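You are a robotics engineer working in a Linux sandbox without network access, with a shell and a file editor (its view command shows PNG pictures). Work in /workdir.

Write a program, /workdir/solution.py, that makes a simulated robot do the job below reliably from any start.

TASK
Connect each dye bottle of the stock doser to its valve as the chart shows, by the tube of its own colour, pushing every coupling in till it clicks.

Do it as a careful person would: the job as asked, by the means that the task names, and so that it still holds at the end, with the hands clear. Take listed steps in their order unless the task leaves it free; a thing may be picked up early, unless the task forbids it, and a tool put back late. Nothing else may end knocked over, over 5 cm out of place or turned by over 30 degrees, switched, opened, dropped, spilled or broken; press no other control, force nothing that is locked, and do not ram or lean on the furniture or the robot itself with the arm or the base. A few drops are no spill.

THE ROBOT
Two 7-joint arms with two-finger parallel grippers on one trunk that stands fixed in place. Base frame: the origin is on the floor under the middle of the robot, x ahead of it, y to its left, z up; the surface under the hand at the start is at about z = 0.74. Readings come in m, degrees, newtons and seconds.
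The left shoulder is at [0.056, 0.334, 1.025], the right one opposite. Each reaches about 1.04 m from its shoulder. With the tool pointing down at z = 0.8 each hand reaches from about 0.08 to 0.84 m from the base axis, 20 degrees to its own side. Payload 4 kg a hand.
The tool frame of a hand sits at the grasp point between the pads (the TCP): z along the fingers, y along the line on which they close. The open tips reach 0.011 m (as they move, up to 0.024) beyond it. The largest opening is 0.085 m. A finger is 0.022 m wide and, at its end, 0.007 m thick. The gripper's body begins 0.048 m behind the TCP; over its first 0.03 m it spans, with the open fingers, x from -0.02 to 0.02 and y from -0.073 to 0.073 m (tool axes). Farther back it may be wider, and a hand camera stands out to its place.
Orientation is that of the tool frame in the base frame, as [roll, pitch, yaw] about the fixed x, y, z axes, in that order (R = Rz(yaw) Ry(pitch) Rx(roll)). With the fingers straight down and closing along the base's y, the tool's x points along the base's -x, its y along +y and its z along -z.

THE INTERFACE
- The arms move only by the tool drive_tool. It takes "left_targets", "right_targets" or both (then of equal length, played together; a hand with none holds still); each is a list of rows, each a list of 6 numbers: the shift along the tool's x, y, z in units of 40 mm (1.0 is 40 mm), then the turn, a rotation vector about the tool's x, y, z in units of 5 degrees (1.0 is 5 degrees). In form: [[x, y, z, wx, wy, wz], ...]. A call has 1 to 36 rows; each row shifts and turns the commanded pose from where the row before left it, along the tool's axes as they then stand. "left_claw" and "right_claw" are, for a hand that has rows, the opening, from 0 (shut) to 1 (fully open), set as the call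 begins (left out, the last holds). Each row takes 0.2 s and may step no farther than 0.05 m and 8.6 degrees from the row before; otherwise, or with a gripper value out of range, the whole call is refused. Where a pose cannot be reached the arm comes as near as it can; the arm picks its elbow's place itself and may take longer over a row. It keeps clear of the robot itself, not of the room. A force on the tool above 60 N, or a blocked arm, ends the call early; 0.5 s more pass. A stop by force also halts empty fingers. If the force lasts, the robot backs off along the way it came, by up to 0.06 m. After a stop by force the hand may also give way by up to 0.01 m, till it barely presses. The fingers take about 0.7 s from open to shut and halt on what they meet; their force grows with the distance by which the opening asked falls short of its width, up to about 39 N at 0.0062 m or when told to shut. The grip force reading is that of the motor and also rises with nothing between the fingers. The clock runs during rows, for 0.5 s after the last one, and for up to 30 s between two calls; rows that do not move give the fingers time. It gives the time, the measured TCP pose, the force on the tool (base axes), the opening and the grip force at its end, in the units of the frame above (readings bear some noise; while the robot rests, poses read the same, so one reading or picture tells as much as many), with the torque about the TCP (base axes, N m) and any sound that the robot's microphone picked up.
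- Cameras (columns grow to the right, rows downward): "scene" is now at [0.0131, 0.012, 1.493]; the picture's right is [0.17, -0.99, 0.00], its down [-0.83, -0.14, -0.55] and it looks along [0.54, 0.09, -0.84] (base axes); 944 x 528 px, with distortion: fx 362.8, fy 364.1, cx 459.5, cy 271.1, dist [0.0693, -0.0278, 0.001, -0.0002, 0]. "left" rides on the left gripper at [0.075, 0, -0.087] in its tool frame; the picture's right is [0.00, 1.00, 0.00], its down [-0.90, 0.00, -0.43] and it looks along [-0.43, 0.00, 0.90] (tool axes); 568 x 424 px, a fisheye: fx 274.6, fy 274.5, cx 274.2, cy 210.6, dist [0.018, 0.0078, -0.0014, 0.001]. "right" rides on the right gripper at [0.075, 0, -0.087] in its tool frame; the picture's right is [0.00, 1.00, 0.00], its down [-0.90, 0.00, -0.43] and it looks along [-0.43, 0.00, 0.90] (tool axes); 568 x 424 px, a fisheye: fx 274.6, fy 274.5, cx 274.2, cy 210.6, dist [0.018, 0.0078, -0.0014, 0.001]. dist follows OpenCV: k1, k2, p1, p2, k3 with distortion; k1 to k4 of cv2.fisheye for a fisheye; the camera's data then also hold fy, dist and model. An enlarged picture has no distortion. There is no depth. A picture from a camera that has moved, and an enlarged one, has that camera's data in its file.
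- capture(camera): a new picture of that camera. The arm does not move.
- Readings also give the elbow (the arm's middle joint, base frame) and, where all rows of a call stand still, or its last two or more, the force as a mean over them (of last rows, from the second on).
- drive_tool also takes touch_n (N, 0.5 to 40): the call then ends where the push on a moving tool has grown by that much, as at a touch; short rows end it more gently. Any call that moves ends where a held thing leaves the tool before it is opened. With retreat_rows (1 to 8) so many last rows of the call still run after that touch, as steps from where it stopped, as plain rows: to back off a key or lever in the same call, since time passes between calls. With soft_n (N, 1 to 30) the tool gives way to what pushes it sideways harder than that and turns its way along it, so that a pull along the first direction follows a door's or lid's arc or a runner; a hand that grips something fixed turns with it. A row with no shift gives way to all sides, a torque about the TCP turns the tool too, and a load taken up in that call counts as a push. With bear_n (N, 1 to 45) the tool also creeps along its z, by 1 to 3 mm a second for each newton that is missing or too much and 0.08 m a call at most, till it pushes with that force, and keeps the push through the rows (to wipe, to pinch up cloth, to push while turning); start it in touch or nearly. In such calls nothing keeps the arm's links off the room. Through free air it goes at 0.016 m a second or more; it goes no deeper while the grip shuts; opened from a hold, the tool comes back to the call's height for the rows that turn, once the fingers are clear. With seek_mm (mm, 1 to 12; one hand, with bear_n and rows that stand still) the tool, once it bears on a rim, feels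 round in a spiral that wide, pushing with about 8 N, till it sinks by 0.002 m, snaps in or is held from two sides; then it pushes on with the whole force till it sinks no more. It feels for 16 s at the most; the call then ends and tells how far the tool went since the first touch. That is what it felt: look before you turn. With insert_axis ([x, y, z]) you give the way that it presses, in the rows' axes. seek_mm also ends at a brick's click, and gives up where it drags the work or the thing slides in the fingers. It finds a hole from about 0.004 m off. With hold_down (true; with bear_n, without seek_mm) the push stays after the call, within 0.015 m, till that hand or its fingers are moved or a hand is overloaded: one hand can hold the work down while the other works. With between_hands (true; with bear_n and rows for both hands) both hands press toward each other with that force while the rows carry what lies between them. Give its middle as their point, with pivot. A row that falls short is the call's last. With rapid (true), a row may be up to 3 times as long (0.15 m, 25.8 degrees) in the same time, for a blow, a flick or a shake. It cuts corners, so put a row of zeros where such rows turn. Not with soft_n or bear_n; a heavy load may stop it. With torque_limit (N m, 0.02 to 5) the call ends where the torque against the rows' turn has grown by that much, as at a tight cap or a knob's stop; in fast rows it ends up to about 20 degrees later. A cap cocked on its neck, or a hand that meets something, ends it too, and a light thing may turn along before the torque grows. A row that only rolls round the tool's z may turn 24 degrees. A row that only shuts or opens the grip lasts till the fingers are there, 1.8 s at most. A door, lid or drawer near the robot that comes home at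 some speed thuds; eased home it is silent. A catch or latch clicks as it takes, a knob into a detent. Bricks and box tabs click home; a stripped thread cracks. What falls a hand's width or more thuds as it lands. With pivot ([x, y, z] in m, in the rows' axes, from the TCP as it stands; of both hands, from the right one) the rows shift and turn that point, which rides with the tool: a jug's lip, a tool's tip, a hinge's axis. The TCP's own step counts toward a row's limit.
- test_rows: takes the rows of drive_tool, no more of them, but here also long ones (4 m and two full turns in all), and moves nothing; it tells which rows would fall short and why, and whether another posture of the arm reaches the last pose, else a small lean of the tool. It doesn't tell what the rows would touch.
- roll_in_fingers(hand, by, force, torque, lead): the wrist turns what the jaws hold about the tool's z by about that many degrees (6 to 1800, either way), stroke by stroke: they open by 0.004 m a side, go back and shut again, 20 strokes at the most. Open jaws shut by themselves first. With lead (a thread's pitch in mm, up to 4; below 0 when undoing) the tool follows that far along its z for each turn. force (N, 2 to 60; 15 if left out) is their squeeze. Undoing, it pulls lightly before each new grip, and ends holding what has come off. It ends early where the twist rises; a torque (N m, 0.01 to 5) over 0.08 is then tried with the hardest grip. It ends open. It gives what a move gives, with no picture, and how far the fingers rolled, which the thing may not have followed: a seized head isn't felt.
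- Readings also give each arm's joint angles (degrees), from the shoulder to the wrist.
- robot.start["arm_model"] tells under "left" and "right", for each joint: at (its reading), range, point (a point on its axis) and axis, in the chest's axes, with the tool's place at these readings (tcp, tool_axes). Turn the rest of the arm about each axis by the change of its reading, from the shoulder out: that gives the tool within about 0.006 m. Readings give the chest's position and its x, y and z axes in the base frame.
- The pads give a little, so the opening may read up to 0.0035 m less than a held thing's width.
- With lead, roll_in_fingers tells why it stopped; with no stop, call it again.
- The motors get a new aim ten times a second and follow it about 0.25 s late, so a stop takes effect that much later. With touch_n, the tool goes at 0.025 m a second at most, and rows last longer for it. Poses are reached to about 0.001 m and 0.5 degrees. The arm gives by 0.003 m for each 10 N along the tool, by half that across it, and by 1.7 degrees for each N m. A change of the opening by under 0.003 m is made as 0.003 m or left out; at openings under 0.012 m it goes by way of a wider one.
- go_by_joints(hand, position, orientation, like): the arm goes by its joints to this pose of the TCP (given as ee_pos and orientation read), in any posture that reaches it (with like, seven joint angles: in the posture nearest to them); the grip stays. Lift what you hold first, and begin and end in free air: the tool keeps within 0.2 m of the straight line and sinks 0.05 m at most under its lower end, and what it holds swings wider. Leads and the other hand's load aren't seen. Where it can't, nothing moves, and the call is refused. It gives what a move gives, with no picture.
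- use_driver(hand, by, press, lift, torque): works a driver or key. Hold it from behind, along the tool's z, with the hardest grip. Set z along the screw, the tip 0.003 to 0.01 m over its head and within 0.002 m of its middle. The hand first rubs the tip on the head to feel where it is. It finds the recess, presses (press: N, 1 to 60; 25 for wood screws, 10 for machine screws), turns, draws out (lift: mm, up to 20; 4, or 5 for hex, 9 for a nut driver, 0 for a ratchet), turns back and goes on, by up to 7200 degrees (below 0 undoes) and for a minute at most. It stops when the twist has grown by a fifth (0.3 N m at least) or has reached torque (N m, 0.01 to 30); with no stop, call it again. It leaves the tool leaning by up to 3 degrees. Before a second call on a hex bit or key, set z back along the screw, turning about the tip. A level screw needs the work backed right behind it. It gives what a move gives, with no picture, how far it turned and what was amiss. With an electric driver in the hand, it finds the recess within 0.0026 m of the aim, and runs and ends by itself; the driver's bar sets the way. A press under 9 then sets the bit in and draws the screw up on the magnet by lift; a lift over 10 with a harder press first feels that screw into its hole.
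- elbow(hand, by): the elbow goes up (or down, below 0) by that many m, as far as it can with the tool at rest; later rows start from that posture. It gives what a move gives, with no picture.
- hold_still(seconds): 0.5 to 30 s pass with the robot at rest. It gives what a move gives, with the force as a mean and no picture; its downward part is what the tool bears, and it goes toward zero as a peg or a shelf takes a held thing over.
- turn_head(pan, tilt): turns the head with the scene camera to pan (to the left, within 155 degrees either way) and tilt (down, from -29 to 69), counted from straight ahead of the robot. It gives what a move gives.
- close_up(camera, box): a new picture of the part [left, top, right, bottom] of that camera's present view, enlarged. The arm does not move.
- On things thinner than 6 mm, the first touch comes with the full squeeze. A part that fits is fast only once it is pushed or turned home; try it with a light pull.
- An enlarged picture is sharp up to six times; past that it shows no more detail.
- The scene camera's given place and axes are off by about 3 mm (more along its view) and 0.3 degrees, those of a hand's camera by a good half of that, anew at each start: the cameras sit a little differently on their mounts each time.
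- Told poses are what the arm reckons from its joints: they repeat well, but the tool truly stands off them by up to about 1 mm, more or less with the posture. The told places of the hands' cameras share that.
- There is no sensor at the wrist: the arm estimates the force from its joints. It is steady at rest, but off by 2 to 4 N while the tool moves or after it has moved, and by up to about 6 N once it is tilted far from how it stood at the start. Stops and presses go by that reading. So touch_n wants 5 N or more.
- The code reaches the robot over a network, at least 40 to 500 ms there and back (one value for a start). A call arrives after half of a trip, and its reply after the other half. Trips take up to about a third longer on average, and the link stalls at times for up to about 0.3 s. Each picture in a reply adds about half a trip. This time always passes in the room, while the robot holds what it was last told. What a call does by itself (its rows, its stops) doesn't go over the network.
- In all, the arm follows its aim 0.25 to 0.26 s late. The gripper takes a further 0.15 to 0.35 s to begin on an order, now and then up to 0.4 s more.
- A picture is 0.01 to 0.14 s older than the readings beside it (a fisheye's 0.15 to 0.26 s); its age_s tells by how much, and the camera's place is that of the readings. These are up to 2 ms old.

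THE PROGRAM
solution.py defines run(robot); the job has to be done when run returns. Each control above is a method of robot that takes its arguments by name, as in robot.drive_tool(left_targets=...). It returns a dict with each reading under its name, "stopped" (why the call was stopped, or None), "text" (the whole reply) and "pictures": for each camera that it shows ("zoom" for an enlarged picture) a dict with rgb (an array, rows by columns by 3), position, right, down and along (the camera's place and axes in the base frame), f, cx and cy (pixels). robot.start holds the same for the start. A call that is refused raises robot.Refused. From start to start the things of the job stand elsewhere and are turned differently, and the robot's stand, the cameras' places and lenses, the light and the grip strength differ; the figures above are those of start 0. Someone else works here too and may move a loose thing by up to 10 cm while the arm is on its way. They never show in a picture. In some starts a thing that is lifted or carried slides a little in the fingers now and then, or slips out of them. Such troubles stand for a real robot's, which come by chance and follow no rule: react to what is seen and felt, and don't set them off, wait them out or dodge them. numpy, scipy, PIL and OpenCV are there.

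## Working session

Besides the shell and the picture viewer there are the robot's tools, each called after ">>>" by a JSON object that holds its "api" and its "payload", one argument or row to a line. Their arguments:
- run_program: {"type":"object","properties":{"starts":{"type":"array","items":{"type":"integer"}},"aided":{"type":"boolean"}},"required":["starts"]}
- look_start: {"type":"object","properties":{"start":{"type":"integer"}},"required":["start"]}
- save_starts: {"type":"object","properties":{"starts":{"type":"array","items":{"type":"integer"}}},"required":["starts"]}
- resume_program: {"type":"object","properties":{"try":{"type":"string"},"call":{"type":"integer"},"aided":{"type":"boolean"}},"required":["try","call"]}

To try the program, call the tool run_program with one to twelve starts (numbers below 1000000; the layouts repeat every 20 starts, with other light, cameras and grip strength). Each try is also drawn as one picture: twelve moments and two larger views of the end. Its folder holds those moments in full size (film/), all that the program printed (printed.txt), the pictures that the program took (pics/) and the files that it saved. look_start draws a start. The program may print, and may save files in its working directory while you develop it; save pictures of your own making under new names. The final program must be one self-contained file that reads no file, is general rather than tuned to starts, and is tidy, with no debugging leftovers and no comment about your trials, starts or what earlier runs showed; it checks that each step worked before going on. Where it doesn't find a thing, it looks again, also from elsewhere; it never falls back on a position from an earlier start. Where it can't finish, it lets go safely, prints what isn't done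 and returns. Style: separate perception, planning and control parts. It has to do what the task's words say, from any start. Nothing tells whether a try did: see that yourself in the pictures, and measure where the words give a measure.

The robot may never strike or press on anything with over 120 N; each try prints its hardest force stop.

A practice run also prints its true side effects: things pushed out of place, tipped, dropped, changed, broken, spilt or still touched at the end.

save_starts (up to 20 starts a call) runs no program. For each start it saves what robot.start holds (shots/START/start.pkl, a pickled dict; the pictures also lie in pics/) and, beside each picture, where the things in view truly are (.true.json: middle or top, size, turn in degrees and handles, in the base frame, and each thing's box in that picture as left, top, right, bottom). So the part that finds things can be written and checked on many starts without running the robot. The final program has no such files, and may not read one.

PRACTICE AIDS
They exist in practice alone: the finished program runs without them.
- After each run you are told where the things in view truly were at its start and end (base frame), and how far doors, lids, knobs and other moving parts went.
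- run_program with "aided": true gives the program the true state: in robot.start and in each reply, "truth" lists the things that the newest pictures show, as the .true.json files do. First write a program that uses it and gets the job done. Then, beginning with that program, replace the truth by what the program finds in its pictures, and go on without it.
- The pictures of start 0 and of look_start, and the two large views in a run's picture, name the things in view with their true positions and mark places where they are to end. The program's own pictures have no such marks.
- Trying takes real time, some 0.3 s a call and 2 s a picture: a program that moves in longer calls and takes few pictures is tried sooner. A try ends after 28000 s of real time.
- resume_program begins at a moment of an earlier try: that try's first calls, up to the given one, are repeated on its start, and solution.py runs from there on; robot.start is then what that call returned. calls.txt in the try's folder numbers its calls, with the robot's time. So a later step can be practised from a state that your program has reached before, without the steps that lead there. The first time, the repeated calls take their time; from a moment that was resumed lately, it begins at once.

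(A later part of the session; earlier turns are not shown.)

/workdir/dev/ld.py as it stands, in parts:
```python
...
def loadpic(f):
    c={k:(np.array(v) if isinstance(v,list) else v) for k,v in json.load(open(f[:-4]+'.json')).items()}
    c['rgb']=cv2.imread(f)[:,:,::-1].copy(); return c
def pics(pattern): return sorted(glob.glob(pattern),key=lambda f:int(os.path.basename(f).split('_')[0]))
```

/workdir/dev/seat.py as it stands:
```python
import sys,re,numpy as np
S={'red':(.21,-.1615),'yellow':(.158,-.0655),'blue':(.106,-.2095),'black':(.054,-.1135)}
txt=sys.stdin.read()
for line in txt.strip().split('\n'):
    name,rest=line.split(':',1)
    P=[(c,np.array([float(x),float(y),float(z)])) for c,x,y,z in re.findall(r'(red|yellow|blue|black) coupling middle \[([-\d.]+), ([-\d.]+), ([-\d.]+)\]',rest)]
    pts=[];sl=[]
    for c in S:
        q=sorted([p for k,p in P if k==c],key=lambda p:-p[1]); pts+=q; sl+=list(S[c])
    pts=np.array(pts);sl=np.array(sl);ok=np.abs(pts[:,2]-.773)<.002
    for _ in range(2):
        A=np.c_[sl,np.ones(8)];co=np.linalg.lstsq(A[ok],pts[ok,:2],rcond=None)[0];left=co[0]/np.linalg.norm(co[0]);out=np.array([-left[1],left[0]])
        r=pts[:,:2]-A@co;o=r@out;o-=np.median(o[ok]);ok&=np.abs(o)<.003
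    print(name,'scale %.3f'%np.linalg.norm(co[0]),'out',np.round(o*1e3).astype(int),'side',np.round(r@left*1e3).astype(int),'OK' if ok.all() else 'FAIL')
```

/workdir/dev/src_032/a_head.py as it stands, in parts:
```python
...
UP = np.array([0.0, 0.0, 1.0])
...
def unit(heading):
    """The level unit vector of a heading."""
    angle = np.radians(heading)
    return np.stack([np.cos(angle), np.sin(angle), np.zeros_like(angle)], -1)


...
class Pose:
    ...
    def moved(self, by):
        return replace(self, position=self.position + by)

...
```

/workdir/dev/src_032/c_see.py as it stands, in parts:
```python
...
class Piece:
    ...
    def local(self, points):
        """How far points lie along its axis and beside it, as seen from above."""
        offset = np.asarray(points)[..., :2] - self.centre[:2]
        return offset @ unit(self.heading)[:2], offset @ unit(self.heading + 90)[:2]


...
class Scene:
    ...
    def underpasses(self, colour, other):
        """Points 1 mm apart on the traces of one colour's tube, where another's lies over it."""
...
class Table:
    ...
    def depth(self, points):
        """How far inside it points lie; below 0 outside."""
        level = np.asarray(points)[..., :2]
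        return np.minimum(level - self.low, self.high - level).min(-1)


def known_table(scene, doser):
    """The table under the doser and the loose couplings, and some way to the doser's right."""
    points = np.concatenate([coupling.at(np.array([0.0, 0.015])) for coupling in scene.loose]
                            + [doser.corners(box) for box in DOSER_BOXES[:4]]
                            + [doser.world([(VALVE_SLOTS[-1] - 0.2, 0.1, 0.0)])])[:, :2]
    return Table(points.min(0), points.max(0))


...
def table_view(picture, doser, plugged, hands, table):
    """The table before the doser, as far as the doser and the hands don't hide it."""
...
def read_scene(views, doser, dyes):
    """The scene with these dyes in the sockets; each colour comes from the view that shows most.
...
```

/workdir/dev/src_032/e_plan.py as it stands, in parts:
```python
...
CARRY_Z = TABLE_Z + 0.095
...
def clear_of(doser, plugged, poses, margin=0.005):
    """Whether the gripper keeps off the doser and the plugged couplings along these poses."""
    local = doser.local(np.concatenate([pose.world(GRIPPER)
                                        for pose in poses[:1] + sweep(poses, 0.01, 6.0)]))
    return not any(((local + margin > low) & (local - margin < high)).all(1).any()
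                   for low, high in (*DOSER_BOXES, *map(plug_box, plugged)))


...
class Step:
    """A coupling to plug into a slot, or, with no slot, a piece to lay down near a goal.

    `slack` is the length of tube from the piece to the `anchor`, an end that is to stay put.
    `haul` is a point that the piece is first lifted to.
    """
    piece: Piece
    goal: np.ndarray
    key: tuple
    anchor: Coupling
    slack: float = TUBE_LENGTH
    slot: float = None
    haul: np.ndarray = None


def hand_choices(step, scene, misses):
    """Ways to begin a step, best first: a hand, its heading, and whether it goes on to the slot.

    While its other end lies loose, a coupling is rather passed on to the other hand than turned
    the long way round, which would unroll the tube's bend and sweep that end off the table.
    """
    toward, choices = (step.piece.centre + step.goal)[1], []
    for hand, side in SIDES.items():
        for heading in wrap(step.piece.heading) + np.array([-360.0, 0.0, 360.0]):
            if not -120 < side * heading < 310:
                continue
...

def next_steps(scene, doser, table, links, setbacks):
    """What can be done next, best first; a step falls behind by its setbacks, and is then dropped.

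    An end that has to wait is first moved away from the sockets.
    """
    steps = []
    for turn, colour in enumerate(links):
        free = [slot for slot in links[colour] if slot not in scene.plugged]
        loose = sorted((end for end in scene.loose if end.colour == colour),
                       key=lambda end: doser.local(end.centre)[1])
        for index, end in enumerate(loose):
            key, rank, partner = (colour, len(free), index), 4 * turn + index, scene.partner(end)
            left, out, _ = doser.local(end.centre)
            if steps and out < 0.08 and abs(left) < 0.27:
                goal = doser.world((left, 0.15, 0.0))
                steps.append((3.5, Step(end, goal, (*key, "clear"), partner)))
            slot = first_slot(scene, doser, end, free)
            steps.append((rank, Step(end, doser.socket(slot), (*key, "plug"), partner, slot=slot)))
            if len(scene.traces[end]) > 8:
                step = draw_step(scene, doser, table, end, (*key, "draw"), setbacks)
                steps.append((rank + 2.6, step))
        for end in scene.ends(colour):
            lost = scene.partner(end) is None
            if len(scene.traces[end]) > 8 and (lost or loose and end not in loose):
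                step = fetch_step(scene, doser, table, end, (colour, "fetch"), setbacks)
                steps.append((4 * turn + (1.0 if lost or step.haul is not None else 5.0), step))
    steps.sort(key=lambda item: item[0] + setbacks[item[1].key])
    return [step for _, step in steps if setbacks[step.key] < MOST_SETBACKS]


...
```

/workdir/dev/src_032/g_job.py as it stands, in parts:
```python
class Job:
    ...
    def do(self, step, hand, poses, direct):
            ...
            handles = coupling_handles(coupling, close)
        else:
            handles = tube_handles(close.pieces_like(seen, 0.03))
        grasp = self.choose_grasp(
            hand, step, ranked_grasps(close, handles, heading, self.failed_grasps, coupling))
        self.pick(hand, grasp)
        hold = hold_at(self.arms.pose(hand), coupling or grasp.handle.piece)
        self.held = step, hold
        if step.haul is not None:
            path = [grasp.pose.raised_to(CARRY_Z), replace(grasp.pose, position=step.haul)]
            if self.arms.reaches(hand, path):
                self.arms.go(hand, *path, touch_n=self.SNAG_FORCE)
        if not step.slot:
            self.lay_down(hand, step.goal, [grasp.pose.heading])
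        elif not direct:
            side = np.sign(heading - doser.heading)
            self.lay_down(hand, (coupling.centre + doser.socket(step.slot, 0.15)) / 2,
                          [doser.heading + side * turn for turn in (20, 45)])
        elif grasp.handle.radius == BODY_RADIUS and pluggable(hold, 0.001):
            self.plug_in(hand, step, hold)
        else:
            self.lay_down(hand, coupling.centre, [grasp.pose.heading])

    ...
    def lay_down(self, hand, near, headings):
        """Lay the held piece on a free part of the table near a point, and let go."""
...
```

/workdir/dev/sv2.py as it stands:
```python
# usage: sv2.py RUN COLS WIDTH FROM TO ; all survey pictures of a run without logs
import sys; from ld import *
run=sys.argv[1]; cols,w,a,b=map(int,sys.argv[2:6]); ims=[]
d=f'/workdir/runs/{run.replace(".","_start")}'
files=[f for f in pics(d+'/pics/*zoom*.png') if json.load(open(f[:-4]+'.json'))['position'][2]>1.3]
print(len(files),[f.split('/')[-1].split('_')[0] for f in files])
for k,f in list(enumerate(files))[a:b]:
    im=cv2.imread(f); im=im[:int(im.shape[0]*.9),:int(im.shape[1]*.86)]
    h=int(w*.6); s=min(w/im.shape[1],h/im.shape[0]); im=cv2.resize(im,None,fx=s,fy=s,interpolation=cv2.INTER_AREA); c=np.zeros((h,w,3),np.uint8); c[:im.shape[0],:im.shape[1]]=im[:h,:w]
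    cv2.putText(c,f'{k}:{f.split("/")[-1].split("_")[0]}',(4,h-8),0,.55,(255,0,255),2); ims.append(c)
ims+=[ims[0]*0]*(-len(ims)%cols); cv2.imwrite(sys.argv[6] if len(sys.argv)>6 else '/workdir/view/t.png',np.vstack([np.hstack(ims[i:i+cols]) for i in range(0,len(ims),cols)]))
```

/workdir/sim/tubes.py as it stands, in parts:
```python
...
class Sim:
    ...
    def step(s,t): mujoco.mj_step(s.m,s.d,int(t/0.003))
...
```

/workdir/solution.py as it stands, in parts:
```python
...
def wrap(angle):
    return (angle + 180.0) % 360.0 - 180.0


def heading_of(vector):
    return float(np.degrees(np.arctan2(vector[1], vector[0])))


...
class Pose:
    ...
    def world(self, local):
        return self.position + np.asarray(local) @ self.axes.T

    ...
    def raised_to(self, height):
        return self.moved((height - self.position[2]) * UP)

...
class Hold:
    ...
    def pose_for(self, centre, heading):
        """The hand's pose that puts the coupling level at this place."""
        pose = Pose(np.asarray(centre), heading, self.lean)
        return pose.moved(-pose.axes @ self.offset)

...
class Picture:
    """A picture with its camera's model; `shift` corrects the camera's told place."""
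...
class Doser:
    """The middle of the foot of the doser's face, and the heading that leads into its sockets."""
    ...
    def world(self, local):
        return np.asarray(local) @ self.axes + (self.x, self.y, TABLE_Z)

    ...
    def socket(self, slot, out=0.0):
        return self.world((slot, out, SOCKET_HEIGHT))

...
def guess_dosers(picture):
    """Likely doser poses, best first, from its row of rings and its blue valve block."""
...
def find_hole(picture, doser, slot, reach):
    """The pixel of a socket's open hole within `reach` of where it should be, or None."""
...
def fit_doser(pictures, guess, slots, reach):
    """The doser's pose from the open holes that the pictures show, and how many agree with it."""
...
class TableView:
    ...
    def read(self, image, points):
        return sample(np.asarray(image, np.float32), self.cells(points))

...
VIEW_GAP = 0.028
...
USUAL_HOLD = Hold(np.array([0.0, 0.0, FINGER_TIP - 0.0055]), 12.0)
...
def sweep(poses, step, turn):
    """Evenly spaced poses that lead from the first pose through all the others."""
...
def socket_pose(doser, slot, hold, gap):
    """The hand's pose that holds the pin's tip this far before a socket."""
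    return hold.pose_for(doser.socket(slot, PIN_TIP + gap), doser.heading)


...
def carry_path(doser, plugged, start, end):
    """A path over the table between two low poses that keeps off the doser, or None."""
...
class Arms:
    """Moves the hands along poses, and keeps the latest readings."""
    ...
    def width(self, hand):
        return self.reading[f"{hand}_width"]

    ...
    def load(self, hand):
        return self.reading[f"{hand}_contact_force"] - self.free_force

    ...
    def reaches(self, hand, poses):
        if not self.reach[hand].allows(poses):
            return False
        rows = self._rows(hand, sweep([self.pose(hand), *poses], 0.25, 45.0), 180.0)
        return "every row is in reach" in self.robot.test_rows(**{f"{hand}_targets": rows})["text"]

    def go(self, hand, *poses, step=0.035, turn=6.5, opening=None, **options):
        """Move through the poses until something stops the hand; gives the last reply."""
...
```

```bash
cd /workdir; rm -rf src; cp -r dev/src_031 src; cat > dev/exp.py <<'EOF'
# usage: exp.py BODYFILE ; solution.py = src + an experiment's run()
import sys,pickle,base64,glob
st=pickle.load(open('/workdir/runs/027_start214/log.pkl','rb'))[0]
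blob=base64.b64encode(pickle.dumps({k:st[k] for k in ('arm_model','chest position','chest axes')})).decode()
src=''.join(open(f).read() for f in sorted(glob.glob('/workdir/src/*.py')))
open('/workdir/solution.py','w').write(src+f'''
import pickle,base64
class _R:
    def __init__(s,r): s._r=r; s.start={{**pickle.loads(base64.b64decode("{blob}")),**r.start}}
    def __getattr__(s,n): return getattr(s._r,n)
'''+open(sys.argv[1]).read())
EOF
cat > dev/e1.py <<'EOF'
def run(robot):
    robot=_R(robot); arms=Arms(robot); h='right'; arms.headings[h]=-65
    doser=Doser(0.5512,-0.0822,5.4); plugged={.054:'black',-.1135:'black'}
    pose=arms.pose(h); print(pose, arms.width(h))
    def shot(): robot.close_up(camera='scene',box=[310,220,640,480])
    shot()
    path=carry_path(doser,plugged,pose,socket_pose(doser,-.0655,USUAL_HOLD,VIEW_GAP))
    S=sweep([pose,*path],0.03,5.0); print(len(S))
    for k in range(0,len(S),2):
        r=arms.go(h,*S[k:k+2],step=0.031,turn=5.1,touch_n=14); shot(); print(k,r['stopped'],arms.width(h),np.round(arms.pose(h).position,3),round(arms.pose(h).heading))
EOF
python dev/exp.py dev/e1.py; cat > dev/em.py <<'EOF'
# usage: em.py RUNDIR COLS WIDTH FROMPIC ; montage of an experiment's zoom pictures
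import sys; from ld import *
cols,w,a=map(int,sys.argv[2:5]); ims=[]
for f in pics(f'/workdir/runs/{sys.argv[1]}/pics/*zoom*.png'):
    if int(f.split('/')[-1].split('_')[0])<a: continue
    im=cv2.imread(f); im=cv2.resize(im,(w,int(w*.79)),interpolation=cv2.INTER_AREA); cv2.putText(im,f.split('/')[-1].split('_')[0],(4,18),0,.55,(255,0,255),2); ims.append(im)
ims+=[ims[0]*0]*(-len(ims)%cols); cv2.imwrite('/workdir/view/t.png',np.vstack([np.hstack(ims[i:i+cols]) for i in range(0,len(ims),cols)]))
EOF
```

```text
(no output)
```

>>> {"api": "resume_program", "payload": {
  "try": "031_start114",
  "call": 115,
  "aided": true
}}

```text
start 114: the program ran to its end; ended at 228 s after 21 calls; force stops 0; side effects: sd red tube b on the floor; sd yellow tube a is still touched; picture: runs/033_start114/film.png
truly, at the start (base frame, m): red dosing tube middle [0.269, -0.03, 0.748]; red coupling middle [0.246, 0.125, 0.748], turned 27.0 degrees; red coupling middle [0.28, 0.126, 0.749], turned 13.0 degrees; yellow dosing tube middle [0.235, -0.015, 0.742]; yellow coupling middle [0.314, -0.152, 0.748], turned 22.0 degrees; yellow coupling middle [0.282, -0.166, 0.748], turned 22.0 degrees; blue dosing tube middle [0.373, 0.013, 0.743]; blue coupling middle [0.356, 0.171, 0.748], turned 128.0 degrees; blue coupling middle [0.39, 0.171, 0.748], turned 64.0 degrees; black dosing tube middle [0.462, -0.004, 0.743]; black coupling middle [0.438, -0.161, 0.748], turned -65.0 degrees; black coupling middle [0.405, -0.153, 0.748], turned -137.0 degrees; stock doser middle [0.598, -0.078, 0.812], turned -85.0 degrees
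truly, at the end (base frame, m): red dosing tube middle [0.229, 0.048, 0.046]; red coupling middle [0.199, -0.112, 0.054], turned 172.0 degrees; red coupling middle [0.325, -0.055, 0.011], turned -152.0 degrees; yellow dosing tube middle [0.285, -0.124, 0.685]; yellow coupling middle [0.501, -0.152, 0.775], turned 88.0 degrees; yellow coupling middle [0.228, -0.097, 0.461], turned 81.0 degrees; blue dosing tube middle [0.37, 0.013, 0.743]; blue coupling middle [0.356, 0.171, 0.749], turned 150.0 degrees; blue coupling middle [0.39, 0.171, 0.749], turned 126.0 degrees; black dosing tube middle [0.435, -0.073, 0.757]; black coupling middle [0.545, -0.197, 0.773], turned -73.0 degrees; black coupling middle [0.53, -0.031, 0.773], turned -101.0 degrees; stock doser middle [0.598, -0.078, 0.812], turned -85.0 degrees; tube chart middle [0.867, -0.022, 0.873], turned -96.0 degrees
Pose(position=array([ 0.3081, -0.1381,  0.7694]), heading=-65.27597253605234, lean=np.float64(6.900041632149813), roll=np.float64(0.19855146256631195)) 0.0168
20
0 None 0.0168 [ 0.308 -0.138  0.813] -65
2 None 0.0168 [ 0.32  -0.138  0.835] -61
4 None 0.0168 [ 0.342 -0.142  0.835] -51
6 None 0.0168 [ 0.366 -0.143  0.835] -41
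8 None 0.0168 [ 0.388 -0.146  0.836] -33
10 None 0.0168 [ 0.412 -0.148  0.835] -23
12 None 0.0168 [ 0.435 -0.15   0.835] -13
14 None 0.0168 [ 0.458 -0.152  0.835] -4
16 None 0.0168 [ 0.481 -0.155  0.835] 5
18 None 0.0168 [ 0.48  -0.154  0.791] 6
```

```bash
cd /workdir/dev; ls ../runs/033_start114/pics | grep zoom.png | tr '\n' ' '; python em.py 033_start114 4 390 0; python - <<'EOF'
import cv2; print(cv2.imread('/workdir/view/t.png').shape)
EOF
```

```text
141_zoom.png 143_zoom.png 145_zoom.png 147_zoom.png 150_zoom.png 152_zoom.png 154_zoom.png 156_zoom.png 158_zoom.png 160_zoom.png 163_zoom.png (924, 1560, 3)
```

View /workdir/view/t.png

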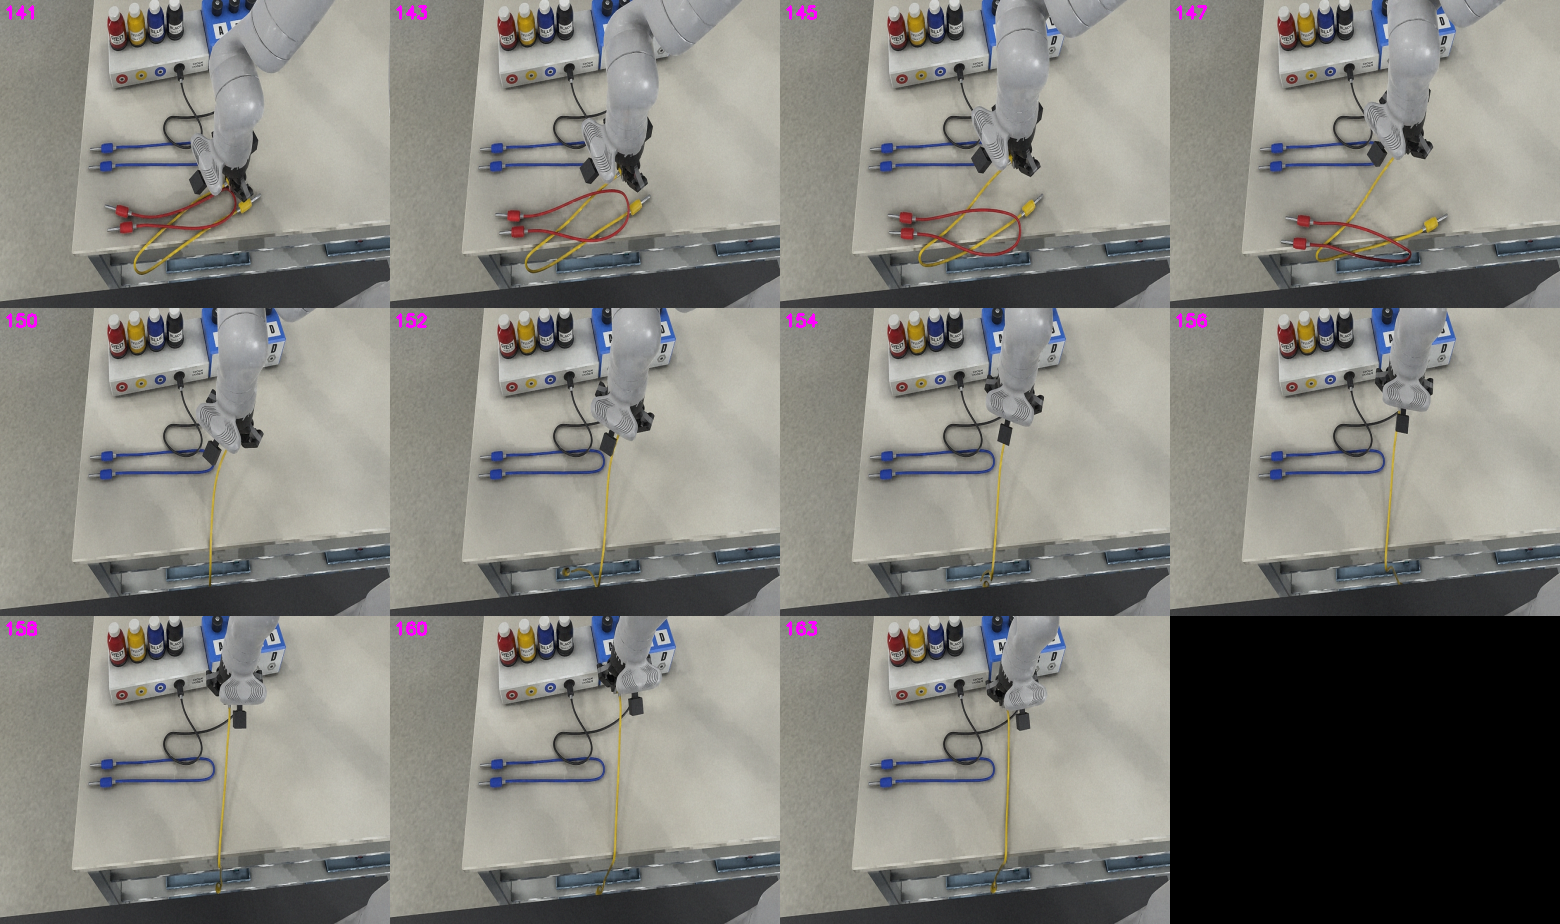

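```bash
cd /workdir; cat > dev/e1.py <<'EOF'
def run(robot):
    robot=_R(robot); arms=Arms(robot); h='right'; arms.headings[h]=-65
    doser=Doser(0.5512,-0.0822,5.4); plugged={.054:'black',-.1135:'black'}
    pose=arms.pose(h)
    def shot(): robot.close_up(camera='scene',box=[310,220,640,480])
    low=pose.moved(0.005*UP); way=unit(pose.heading+20)
    for d in (0.06,0.12,0.18):
        r=arms.go(h,*([low] if d<.07 else []),low.moved(d*way),step=0.03,touch_n=14); shot(); print(d,r['stopped'],arms.width(h))
    pose=arms.pose(h)
    path=carry_path(doser,plugged,pose,socket_pose(doser,-.0655,USUAL_HOLD,VIEW_GAP))
    S=sweep([pose,*path],0.03,5.0)
    for k in range(0,len(S),4):
        r=arms.go(h,*S[k:k+4],step=0.031,turn=5.1,touch_n=14); shot()
EOF
python dev/exp.py dev/e1.py
```

```text
(no output)
```

>>> {"api": "resume_program", "payload": {
  "try": "031_start114",
  "call": 115,
  "aided": true
}}

```text
start 114: the program ran to its end; ended at 232 s after 16 calls; force stops 0; side effects: sd yellow tube a is still touched; picture: runs/034_start114/film.png
truly, at the start (base frame, m): red dosing tube middle [0.269, -0.03, 0.748]; red coupling middle [0.246, 0.125, 0.748], turned 27.0 degrees; red coupling middle [0.28, 0.126, 0.749], turned 13.0 degrees; yellow dosing tube middle [0.235, -0.015, 0.742]; yellow coupling middle [0.314, -0.152, 0.748], turned 22.0 degrees; yellow coupling middle [0.282, -0.166, 0.748], turned 22.0 degrees; blue dosing tube middle [0.373, 0.013, 0.743]; blue coupling middle [0.356, 0.171, 0.748], turned 128.0 degrees; blue coupling middle [0.39, 0.171, 0.748], turned 64.0 degrees; black dosing tube middle [0.462, -0.004, 0.743]; black coupling middle [0.438, -0.161, 0.748], turned -65.0 degrees; black coupling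 middle [0.405, -0.153, 0.748], turned -137.0 degrees; stock doser middle [0.598, -0.078, 0.812], turned -85.0 degrees
truly, at the end (base frame, m): red dosing tube middle [0.312, -0.081, 0.747]; red coupling middle [0.255, 0.068, 0.748], turned -4.0 degrees; red coupling middle [0.275, 0.067, 0.749], turned 19.0 degrees; yellow dosing tube middle [0.318, -0.127, 0.751]; yellow coupling middle [0.5, -0.153, 0.775], turned 88.0 degrees; yellow coupling middle [0.237, -0.299, 0.749], turned -17.0 degrees; blue dosing tube middle [0.371, 0.013, 0.743]; blue coupling middle [0.356, 0.171, 0.749], turned 148.0 degrees; blue coupling middle [0.39, 0.171, 0.749], turned 107.0 degrees; black dosing tube middle [0.435, -0.073, 0.757]; black coupling middle [0.545, -0.197, 0.773], turned -73.0 degrees; black coupling middle [0.53, -0.031, 0.773], turned -101.0 degrees; stock doser middle [0.598, -0.078, 0.812], turned -85.0 degrees; tube chart middle [0.867, -0.022, 0.873], turned -96.0 degrees
0.06 None 0.0168
0.12 None 0.0168
0.18 None 0.0168
```

```bash
cd /workdir/dev; python em.py 034_start114 4 390 0
```

```text
(no output)
```

View /workdir/view/t.png

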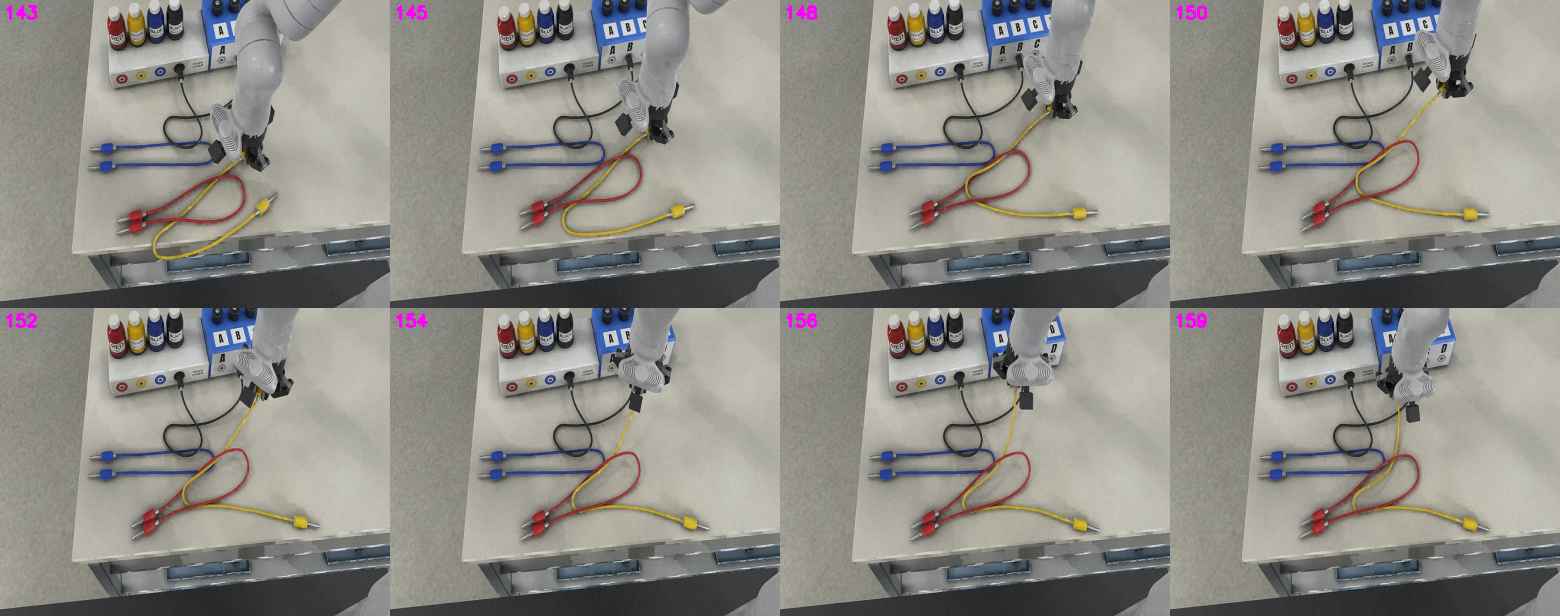

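```bash
cd /workdir; cat > dev/e1.py <<'EOF'
def run(robot):
    robot=_R(robot); arms=Arms(robot); h='right'; arms.headings[h]=-65
    doser=Doser(0.5512,-0.0822,5.4); plugged={.054:'black',-.1135:'black'}
    pose=arms.pose(h)
    def shot(): robot.close_up(camera='scene',box=[310,220,640,480])
    low=pose.moved(0.008*UP); way=unit(pose.heading+TURN)
    r=arms.go(h,low,low.moved(DIST*way),step=0.03,touch_n=14); shot()
    path=carry_path(doser,plugged,arms.pose(h),socket_pose(doser,-.0655,USUAL_HOLD,VIEW_GAP))
    arms.go(h,*path,step=0.03,turn=5.0,touch_n=14); shot()
TURN,DIST=33,0.12
EOF
python dev/exp.py dev/e1.py
```

```text
(no output)
```

>>> {"api": "resume_program", "payload": {
  "try": "031_start114",
  "call": 115,
  "aided": true
}}

```text
start 114: the program ran to its end; ended at 221 s after 4 calls; force stops 0; side effects: sd yellow tube a is still touched; picture: runs/035_start114/film.png
truly, at the start (base frame, m): red dosing tube middle [0.269, -0.03, 0.748]; red coupling middle [0.246, 0.125, 0.748], turned 27.0 degrees; red coupling middle [0.28, 0.126, 0.749], turned 13.0 degrees; yellow dosing tube middle [0.235, -0.015, 0.742]; yellow coupling middle [0.314, -0.152, 0.748], turned 22.0 degrees; yellow coupling middle [0.282, -0.166, 0.748], turned 22.0 degrees; blue dosing tube middle [0.373, 0.013, 0.743]; blue coupling middle [0.356, 0.171, 0.748], turned 128.0 degrees; blue coupling middle [0.39, 0.171, 0.748], turned 64.0 degrees; black dosing tube middle [0.462, -0.004, 0.743]; black coupling middle [0.438, -0.161, 0.748], turned -65.0 degrees; black coupling middle [0.405, -0.153, 0.748], turned -137.0 degrees; stock doser middle [0.598, -0.078, 0.812], turned -85.0 degrees
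truly, at the end (base frame, m): red dosing tube middle [0.311, -0.083, 0.746]; red coupling middle [0.263, 0.068, 0.748], turned -157.0 degrees; red coupling middle [0.282, 0.068, 0.748], turned -89.0 degrees; yellow dosing tube middle [0.318, -0.104, 0.748]; yellow coupling middle [0.5, -0.152, 0.776], turned 88.0 degrees; yellow coupling middle [0.255, -0.272, 0.749], turned -2.0 degrees; blue dosing tube middle [0.371, 0.013, 0.743]; blue coupling middle [0.356, 0.171, 0.749], turned 149.0 degrees; blue coupling middle [0.39, 0.171, 0.749], turned 100.0 degrees; black dosing tube middle [0.435, -0.073, 0.757]; black coupling middle [0.545, -0.197, 0.773], turned -73.0 degrees; black coupling middle [0.53, -0.031, 0.773], turned -101.0 degrees; stock doser middle [0.598, -0.078, 0.812], turned -85.0 degrees; tube chart middle [0.867, -0.022, 0.873], turned -96.0 degrees
```

```bash
cd /workdir; sed -i 's/^TURN,DIST=.*/TURN,DIST=0,0.12/' dev/e1.py; python dev/exp.py dev/e1.py
```

```text
(no output)
```

>>> {"api": "resume_program", "payload": {
  "try": "031_start114",
  "call": 115,
  "aided": true
}}

```text
start 114: the program ran to its end; ended at 224 s after 4 calls; force stops 0; side effects: sd yellow tube a is still touched; picture: runs/036_start114/film.png
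truly, at the start (base frame, m): red dosing tube middle [0.269, -0.03, 0.748]; red coupling middle [0.246, 0.125, 0.748], turned 27.0 degrees; red coupling middle [0.28, 0.126, 0.749], turned 13.0 degrees; yellow dosing tube middle [0.235, -0.015, 0.742]; yellow coupling middle [0.314, -0.152, 0.748], turned 22.0 degrees; yellow coupling middle [0.282, -0.166, 0.748], turned 22.0 degrees; blue dosing tube middle [0.373, 0.013, 0.743]; blue coupling middle [0.356, 0.171, 0.748], turned 128.0 degrees; blue coupling middle [0.39, 0.171, 0.748], turned 64.0 degrees; black dosing tube middle [0.462, -0.004, 0.743]; black coupling middle [0.438, -0.161, 0.748], turned -65.0 degrees; black coupling middle [0.405, -0.153, 0.748], turned -137.0 degrees; stock doser middle [0.598, -0.078, 0.812], turned -85.0 degrees
truly, at the end (base frame, m): red dosing tube middle [0.293, -0.058, 0.747]; red coupling middle [0.244, 0.09, 0.749], turned -170.0 degrees; red coupling middle [0.263, 0.094, 0.749], turned 30.0 degrees; yellow dosing tube middle [0.286, -0.123, 0.687]; yellow coupling middle [0.5, -0.151, 0.776], turned 88.0 degrees; yellow coupling middle [0.227, -0.123, 0.465], turned 79.0 degrees; blue dosing tube middle [0.37, 0.013, 0.743]; blue coupling middle [0.356, 0.171, 0.749], turned 150.0 degrees; blue coupling middle [0.39, 0.171, 0.749], turned 126.0 degrees; black dosing tube middle [0.435, -0.073, 0.758]; black coupling middle [0.545, -0.197, 0.773], turned -73.0 degrees; black coupling middle [0.53, -0.031, 0.773], turned -101.0 degrees; stock doser middle [0.598, -0.078, 0.812], turned -85.0 degrees; tube chart middle [0.867, -0.022, 0.873], turned -96.0 degrees
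```

```bash
cd /workdir/dev; python em.py 035_start114 2 390 0; cp ../view/t.png ../view/a.png; python em.py 036_start114 2 390 0; python -c "
import cv2,numpy as np
cv2.imwrite('/workdir/view/t.png',np.hstack([cv2.imread('/workdir/view/a.png'),cv2.imread('/workdir/view/t.png')]))"
```

```text
(no output)
```

View /workdir/view/t.png

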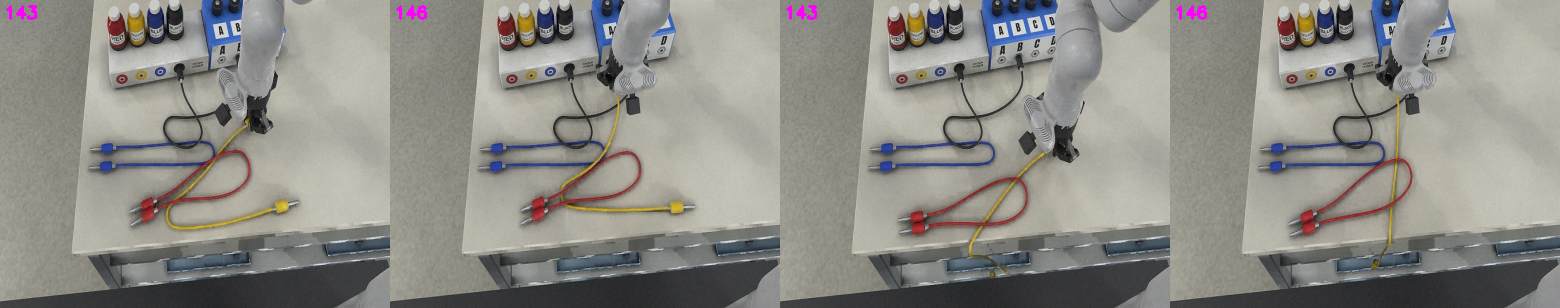

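```bash
cd /workdir; cp dev/src_032/c_see.py src/c_see.py; python - <<'EOF'
p='src/e_plan.py'; s=open(p).read()
def sub(old,new):
    global s
    assert s.count(old)==1,old; s=s.replace(old,new)
sub('''    `haul` is a point that the piece is first lifted to.
''','''    `haul` is a point that the piece is first lifted to; a `covered` one is first slid out.
''')
sub('''    haul: np.ndarray = None

''','''    haul: np.ndarray = None
    covered: bool = False


def first_pull(step, doser, plugged, pose):
    """The poses that a hand goes through right after it has shut on a step's piece."""
    if step.haul is not None:
        return [pose.raised_to(CARRY_Z), replace(pose, position=step.haul)]
    way = pose.heading + wrap(heading_of(step.goal - pose.position) - pose.heading) / 2
    slide = [pose.moved(0.008 * UP), pose.moved(0.008 * UP + 0.12 * unit(way))]
    return slide if step.covered and clear_of(doser, plugged, slide) else []

''')
sub('''def next_steps(scene, doser, table, links, setbacks):
''','''def is_covered(scene, table, colour):
    """Whether a loose tube lies on top of this one near the table's rim.

    If this one were lifted there, the other might slide down it and off the table.
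    """
    for other in {end.colour for end in scene.loose} - {colour}:
        under, over = scene.underpasses(colour, other), scene.underpasses(other, colour)
        if (table.depth(under) < 0.04).sum() > 15 and len(over) < 0.15 * len(under):
            return True
    return False


def next_steps(scene, doser, table, links, setbacks):
''')
sub('''                       key=lambda end: doser.local(end.centre)[1])
''','''                       key=lambda end: doser.local(end.centre)[1])
        covered = len(loose) == 2 and is_covered(scene, table, colour)
''')
sub('''            steps.append((rank, Step(end, doser.socket(slot), (*key, "plug"), partner, slot=slot)))
''','''            steps.append((rank, Step(end, doser.socket(slot), (*key, "plug"), partner, slot=slot,
                                     covered=covered)))
''')
open(p,'w').write(s)
p='src/g_job.py'; s=open(p).read()
sub('''        if step.haul is not None:
            path = [grasp.pose.raised_to(CARRY_Z), replace(grasp.pose, position=step.haul)]
            if self.arms.reaches(hand, path):
                self.arms.go(hand, *path, touch_n=self.SNAG_FORCE)
''','''        pull = first_pull(step, doser, self.plugged, grasp.pose)
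        if pull and self.arms.reaches(hand, pull):
            self.arms.go(hand, *pull, touch_n=self.SNAG_FORCE)
        here = self.arms.pose(hand).world(hold.offset)
''')
sub('''(coupling.centre + doser.socket(step.slot, 0.15)) / 2''','''(here + doser.socket(step.slot, 0.15)) / 2''')
sub('''self.lay_down(hand, coupling.centre, [grasp.pose.heading])''','''self.lay_down(hand, here, [grasp.pose.heading])''')
open(p,'w').write(s)
EOF
dev/build.sh final; awk 'length>100' solution.py; diff dev/solution_031.py solution.py | grep -c '^[<>]'
cd dev; cat > t_over3.py <<'EOF'
# where the slide would be the first step, over the surveys of finished runs
import sys; from ld import *
from multiprocessing import Pool
from collections import Counter
L=lib()
def one(d):
    allp=pics(d+'/pics/*.png')
    zs=[f for f in allp if 'zoom' in f and json.load(open(f[:-4]+'.json'))['position'][2]>1.3]
    sc=[f for f in allp if f.endswith('scene.png') and not os.path.basename(f).startswith('000')][0]
    doser,n=L.fit_doser([L.Picture(loadpic(zs[0]))],L.guess_dosers(L.Picture(loadpic(sc)))[0],L.SLOTS,0.012)
    links={'red':(.21,-.1615),'yellow':(.158,-.0655),'blue':(.106,-.2095),'black':(.054,-.1135)}
    out=[];table=None;n=0
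    for k,f in enumerate(zs[1:]):
        p=L.Picture(loadpic(f))
        plugged={s:c for c,ss in links.items() for s in ss if L.find_hole(p,doser,s,0.004) is None} if table else {}
        if len(plugged)>6: break
        s=L.read_scene([L.table_view(p,doser,plugged,[],table)],doser,plugged)
        if table is None: table=L.known_table(s,doser)
        st=L.next_steps(s,doser,table,links,Counter()); n+=1
        if st and st[0].covered:
            pose=L.USUAL_HOLD.pose_for(st[0].piece.centre,st[0].piece.heading)
            out.append((k,st[0].piece.colour,[np.round(q.position,3).tolist() for q in L.first_pull(st[0],doser,plugged,pose)]))
    return d.split('/')[-1],n,out
ds=[d for d in sorted(glob.glob('/workdir/runs/0*_start*')) if int(d.split('/')[-1][:3]) in (26,27,28,31,32)]
cv2.setNumThreads(1)
with Pool(2) as P: R=P.map(one,ds,1)
print(len(R),sum(r[1] for r in R))
for r in R:
    if r[2]: print(r)
EOF
time OMP_NUM_THREADS=1 timeout 560 python t_over3.py
```

```text
1934 solution.py
50
52 509
('027_start214', 9, [(2, 'yellow', [[0.312, -0.14, 0.775], [0.411, -0.208, 0.775]])])
('031_start114', 14, [(2, 'yellow', [[0.301, -0.142, 0.775], [0.4, -0.209, 0.775]])])
('032_start154', 7, [(2, 'yellow', [[0.311, -0.139, 0.775], [0.409, -0.207, 0.775]]), (3, 'yellow', [[0.294, -0.148, 0.775], [0.391, -0.219, 0.775]]), (4, 'yellow', [[0.293, -0.147, 0.775], [0.391, -0.217, 0.775]])])
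('032_start174', 8, [(2, 'yellow', [[0.302, -0.14, 0.775], [0.401, -0.207, 0.775]]), (3, 'yellow', [[0.296, -0.146, 0.775], [0.395, -0.213, 0.775]]), (4, 'yellow', [[0.291, -0.149, 0.775], [0.39, -0.216, 0.775]])])
('032_start194', 9, [(2, 'yellow', [[0.309, -0.137, 0.775], [0.408, -0.204, 0.775]]), (3, 'yellow', [[0.305, -0.139, 0.775], [0.404, -0.206, 0.775]]), (4, 'yellow', [[0.308, -0.139, 0.775], [0.406, -0.208, 0.775]]), (5, 'yellow', [[0.309, -0.139, 0.775], [0.407, -0.208, 0.775]])])
('032_start234', 8, [(2, 'yellow', [[0.307, -0.144, 0.775], [0.406, -0.212, 0.775]]), (3, 'yellow', [[0.307, -0.144, 0.775], [0.405, -0.212, 0.775]]), (4, 'yellow', [[0.297, -0.153, 0.775], [0.396, -0.221, 0.775]]), (5, 'yellow', [[0.297, -0.152, 0.775], [0.397, -0.219, 0.775]])])
real	5m2.210s
user	9m45.691s
sys	0m4.588s
```

>>> {"api": "run_program", "payload": {
  "starts": [254,274,294,314],
  "aided": false
}}

```text
start 254: the program ran to its end; ended at 1751 s after 784 calls; force stops 0; side effects: none; picture: runs/037_start254/film.png
truly, at the start (base frame, m): red dosing tube middle [0.269, -0.03, 0.748]; red coupling middle [0.246, 0.125, 0.748], turned 27.0 degrees; red coupling middle [0.28, 0.126, 0.749], turned 13.0 degrees; yellow dosing tube middle [0.235, -0.015, 0.742]; yellow coupling middle [0.314, -0.152, 0.748], turned 22.0 degrees; yellow coupling middle [0.282, -0.166, 0.748], turned 22.0 degrees; blue dosing tube middle [0.373, 0.013, 0.743]; blue coupling middle [0.356, 0.171, 0.748], turned 128.0 degrees; blue coupling middle [0.39, 0.171, 0.748], turned 64.0 degrees; black dosing tube middle [0.462, -0.004, 0.743]; black coupling middle [0.438, -0.161, 0.748], turned -65.0 degrees; black coupling middle [0.405, -0.153, 0.748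], turned -137.0 degrees; stock doser middle [0.598, -0.078, 0.812], turned -85.0 degrees
truly, at the end (base frame, m): red dosing tube middle [0.434, -0.077, 0.765]; red coupling middle [0.545, -0.245, 0.773], turned -84.0 degrees; red coupling middle [0.504, 0.124, 0.773], turned -85.0 degrees; yellow dosing tube middle [0.429, -0.077, 0.764]; yellow coupling middle [0.534, -0.15, 0.773], turned 95.0 degrees; yellow coupling middle [0.51, 0.072, 0.773], turned 95.0 degrees; blue dosing tube middle [0.467, -0.139, 0.776]; blue coupling middle [0.55, -0.293, 0.773], turned 95.0 degrees; blue coupling middle [0.516, 0.02, 0.773], turned -83.0 degrees; black dosing tube middle [0.396, -0.122, 0.751]; black coupling middle [0.539, -0.197, 0.773], turned -78.0 degrees; black coupling middle [0.521, -0.031, 0.773], turned -61.0 degrees
All four tubes are connected.

start 274: the program ran to its end; ended at 984 s after 463 calls; force stops 0; side effects: none; picture: runs/037_start274/film.png
truly, at the start (base frame, m): red dosing tube middle [0.269, -0.03, 0.748]; red coupling middle [0.246, 0.125, 0.748], turned 27.0 degrees; red coupling middle [0.28, 0.126, 0.749], turned 13.0 degrees; yellow dosing tube middle [0.235, -0.015, 0.742]; yellow coupling middle [0.314, -0.152, 0.748], turned 22.0 degrees; yellow coupling middle [0.282, -0.166, 0.748], turned 22.0 degrees; blue dosing tube middle [0.373, 0.013, 0.743]; blue coupling middle [0.356, 0.171, 0.748], turned 128.0 degrees; blue coupling middle [0.39, 0.171, 0.748], turned 64.0 degrees; black dosing tube middle [0.462, -0.004, 0.743]; black coupling middle [0.438, -0.161, 0.748], turned -65.0 degrees; black coupling middle [0.405, -0.153, 0.748], turned -137.0 degrees; stock doser middle [0.598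, -0.078, 0.812], turned -85.0 degrees
truly, at the end (base frame, m): red dosing tube middle [0.462, -0.079, 0.771]; red coupling middle [0.549, -0.244, 0.773], turned -86.0 degrees; red coupling middle [0.514, 0.124, 0.773], turned -84.0 degrees; yellow dosing tube middle [0.46, -0.07, 0.767]; yellow coupling middle [0.541, -0.149, 0.773], turned 93.0 degrees; yellow coupling middle [0.52, 0.073, 0.773], turned 95.0 degrees; blue dosing tube middle [0.465, -0.119, 0.767]; blue coupling middle [0.555, -0.292, 0.773], turned 95.0 degrees; blue coupling middle [0.525, 0.021, 0.773], turned 94.0 degrees; black dosing tube middle [0.403, -0.118, 0.751]; black coupling middle [0.546, -0.197, 0.773], turned -41.0 degrees; black coupling middle [0.53, -0.031, 0.773], turned -42.0 degrees
All four tubes are connected.

start 294: the program ran to its end; ended at 2045 s after 909 calls; force stops 0; side effects: none; picture: runs/037_start294/film.png
truly, at the start (base frame, m): red dosing tube middle [0.269, -0.03, 0.748]; red coupling middle [0.246, 0.125, 0.748], turned 27.0 degrees; red coupling middle [0.28, 0.126, 0.749], turned 13.0 degrees; yellow dosing tube middle [0.235, -0.014, 0.742]; yellow coupling middle [0.314, -0.152, 0.748], turned 22.0 degrees; yellow coupling middle [0.282, -0.166, 0.748], turned 23.0 degrees; blue dosing tube middle [0.373, 0.013, 0.743]; blue coupling middle [0.356, 0.171, 0.748], turned 128.0 degrees; blue coupling middle [0.39, 0.171, 0.748], turned 64.0 degrees; black dosing tube middle [0.462, -0.004, 0.743]; black coupling middle [0.438, -0.161, 0.748], turned -65.0 degrees; black coupling middle [0.405, -0.152, 0.748], turned -137.0 degrees; stock doser middle [0.598, -0.078, 0.812], turned -85.0 degrees
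truly, at the end (base frame, m): red dosing tube middle [0.434, -0.079, 0.769]; red coupling middle [0.515, 0.125, 0.773], turned 96.0 degrees; red coupling middle [0.549, -0.244, 0.773], turned 95.0 degrees; yellow dosing tube middle [0.378, -0.239, 0.759]; yellow coupling middle [0.382, -0.122, 0.752], turned 138.0 degrees; yellow coupling middle [0.541, -0.149, 0.773], turned 96.0 degrees; blue dosing tube middle [0.436, -0.13, 0.762]; blue coupling middle [0.554, -0.292, 0.773], turned 95.0 degrees; blue coupling middle [0.525, 0.021, 0.773], turned 94.0 degrees; black dosing tube middle [0.41, -0.111, 0.76]; black coupling middle [0.545, -0.197, 0.773], turned -47.0 degrees; black coupling middle [0.53, -0.031, 0.773], turned 95.0 degrees
Not done: the yellow tube at its bottle.

start 314: the program ran to its end; ended at 966 s after 408 calls; force stops 0; side effects: none; picture: runs/037_start314/film.png
truly, at the start (base frame, m): red dosing tube middle [0.269, -0.03, 0.748]; red coupling middle [0.246, 0.125, 0.748], turned 27.0 degrees; red coupling middle [0.28, 0.126, 0.749], turned 13.0 degrees; yellow dosing tube middle [0.235, -0.015, 0.742]; yellow coupling middle [0.314, -0.152, 0.748], turned 22.0 degrees; yellow coupling middle [0.282, -0.166, 0.748], turned 22.0 degrees; blue dosing tube middle [0.373, 0.013, 0.743]; blue coupling middle [0.356, 0.171, 0.748], turned 128.0 degrees; blue coupling middle [0.39, 0.171, 0.748], turned 64.0 degrees; black dosing tube middle [0.462, -0.004, 0.743]; black coupling middle [0.438, -0.161, 0.748], turned -65.0 degrees; black coupling middle [0.405, -0.153, 0.748], turned -137.0 degrees; stock doser middle [0.598, -0.078, 0.812], turned -85.0 degrees
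truly, at the end (base frame, m): red dosing tube middle [0.448, -0.079, 0.778]; red coupling middle [0.55, -0.244, 0.773], turned -85.0 degrees; red coupling middle [0.515, 0.124, 0.773], turned -84.0 degrees; yellow dosing tube middle [0.432, -0.059, 0.765]; yellow coupling middle [0.52, 0.073, 0.773], turned -84.0 degrees; yellow coupling middle [0.541, -0.149, 0.773], turned 93.0 degrees; blue dosing tube middle [0.448, -0.121, 0.764]; blue coupling middle [0.554, -0.292, 0.773], turned 95.0 degrees; blue coupling middle [0.525, 0.021, 0.773], turned 85.0 degrees; black dosing tube middle [0.428, -0.083, 0.751]; black coupling middle [0.545, -0.197, 0.773], turned 83.0 degrees; black coupling middle [0.53, -0.031, 0.773], turned 80.0 degrees
All four tubes are connected.
```

```bash
cd /workdir/dev; cmp ../solution.py ../runs/037_start294/solution.py && echo "solution.py = run 037 version"; cp ../solution.py solution_037.py; python seat.py <<'EOF'
254: red coupling middle [0.545, -0.245, 0.773] red coupling middle [0.504, 0.124, 0.773] yellow coupling middle [0.534, -0.15, 0.773] yellow coupling middle [0.51, 0.072, 0.773] blue coupling middle [0.55, -0.293, 0.773] blue coupling middle [0.516, 0.02, 0.773] black coupling middle [0.539, -0.197, 0.773] black coupling middle [0.521, -0.031, 0.773]
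274: red coupling middle [0.549, -0.244, 0.773] red coupling middle [0.514, 0.124, 0.773] yellow coupling middle [0.541, -0.149, 0.773] yellow coupling middle [0.52, 0.073, 0.773] blue coupling middle [0.555, -0.292, 0.773] blue coupling middle [0.525, 0.021, 0.773] black coupling middle [0.546, -0.197, 0.773] black coupling middle [0.53, -0.031, 0.773]
314: red coupling middle [0.55, -0.244, 0.773] red coupling middle [0.515, 0.124, 0.773] yellow coupling middle [0.52, 0.073, 0.773] yellow coupling middle [0.541, -0.149, 0.773] blue coupling middle [0.554, -0.292, 0.773] blue coupling middle [0.525, 0.021, 0.773] black coupling middle [0.545, -0.197, 0.773] black coupling middle [0.53, -0.031, 0.773]
EOF
python sv2.py 037.294 5 310 3 18 ../view/a.png | cut -c1-300; python sv2.py 037.294 5 310 -5 99 ../view/b.png >/dev/null; python -c "
import cv2,numpy as np
cv2.imwrite('/workdir/view/t.png',np.vstack([cv2.imread('/workdir/view/a.png'),cv2.imread('/workdir/view/b.png')]))"
```

```text
solution.py = run 037 version
254 scale 0.999 out [0 0 0 0 0 0 0 0] side [ 0  0  0  0 -1  0  0  0] OK
274 scale 0.996 out [1 1 0 0 0 0 0 0] side [0 0 0 0 0 0 0 0] OK
314 scale 0.996 out [0 0 0 0 0 0 0 0] side [0 0 0 0 0 0 0 0] OK
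35 ['007', '018', '069', '117', '150', '198', '223', '248', '273', '297', '349', '394', '421', '436', '452', '476', '500', '524', '548', '571', '596', '620', '636', '662', '685', '710', '749', '775', '819', '838', '858', '885', '911', '937', '965']
```

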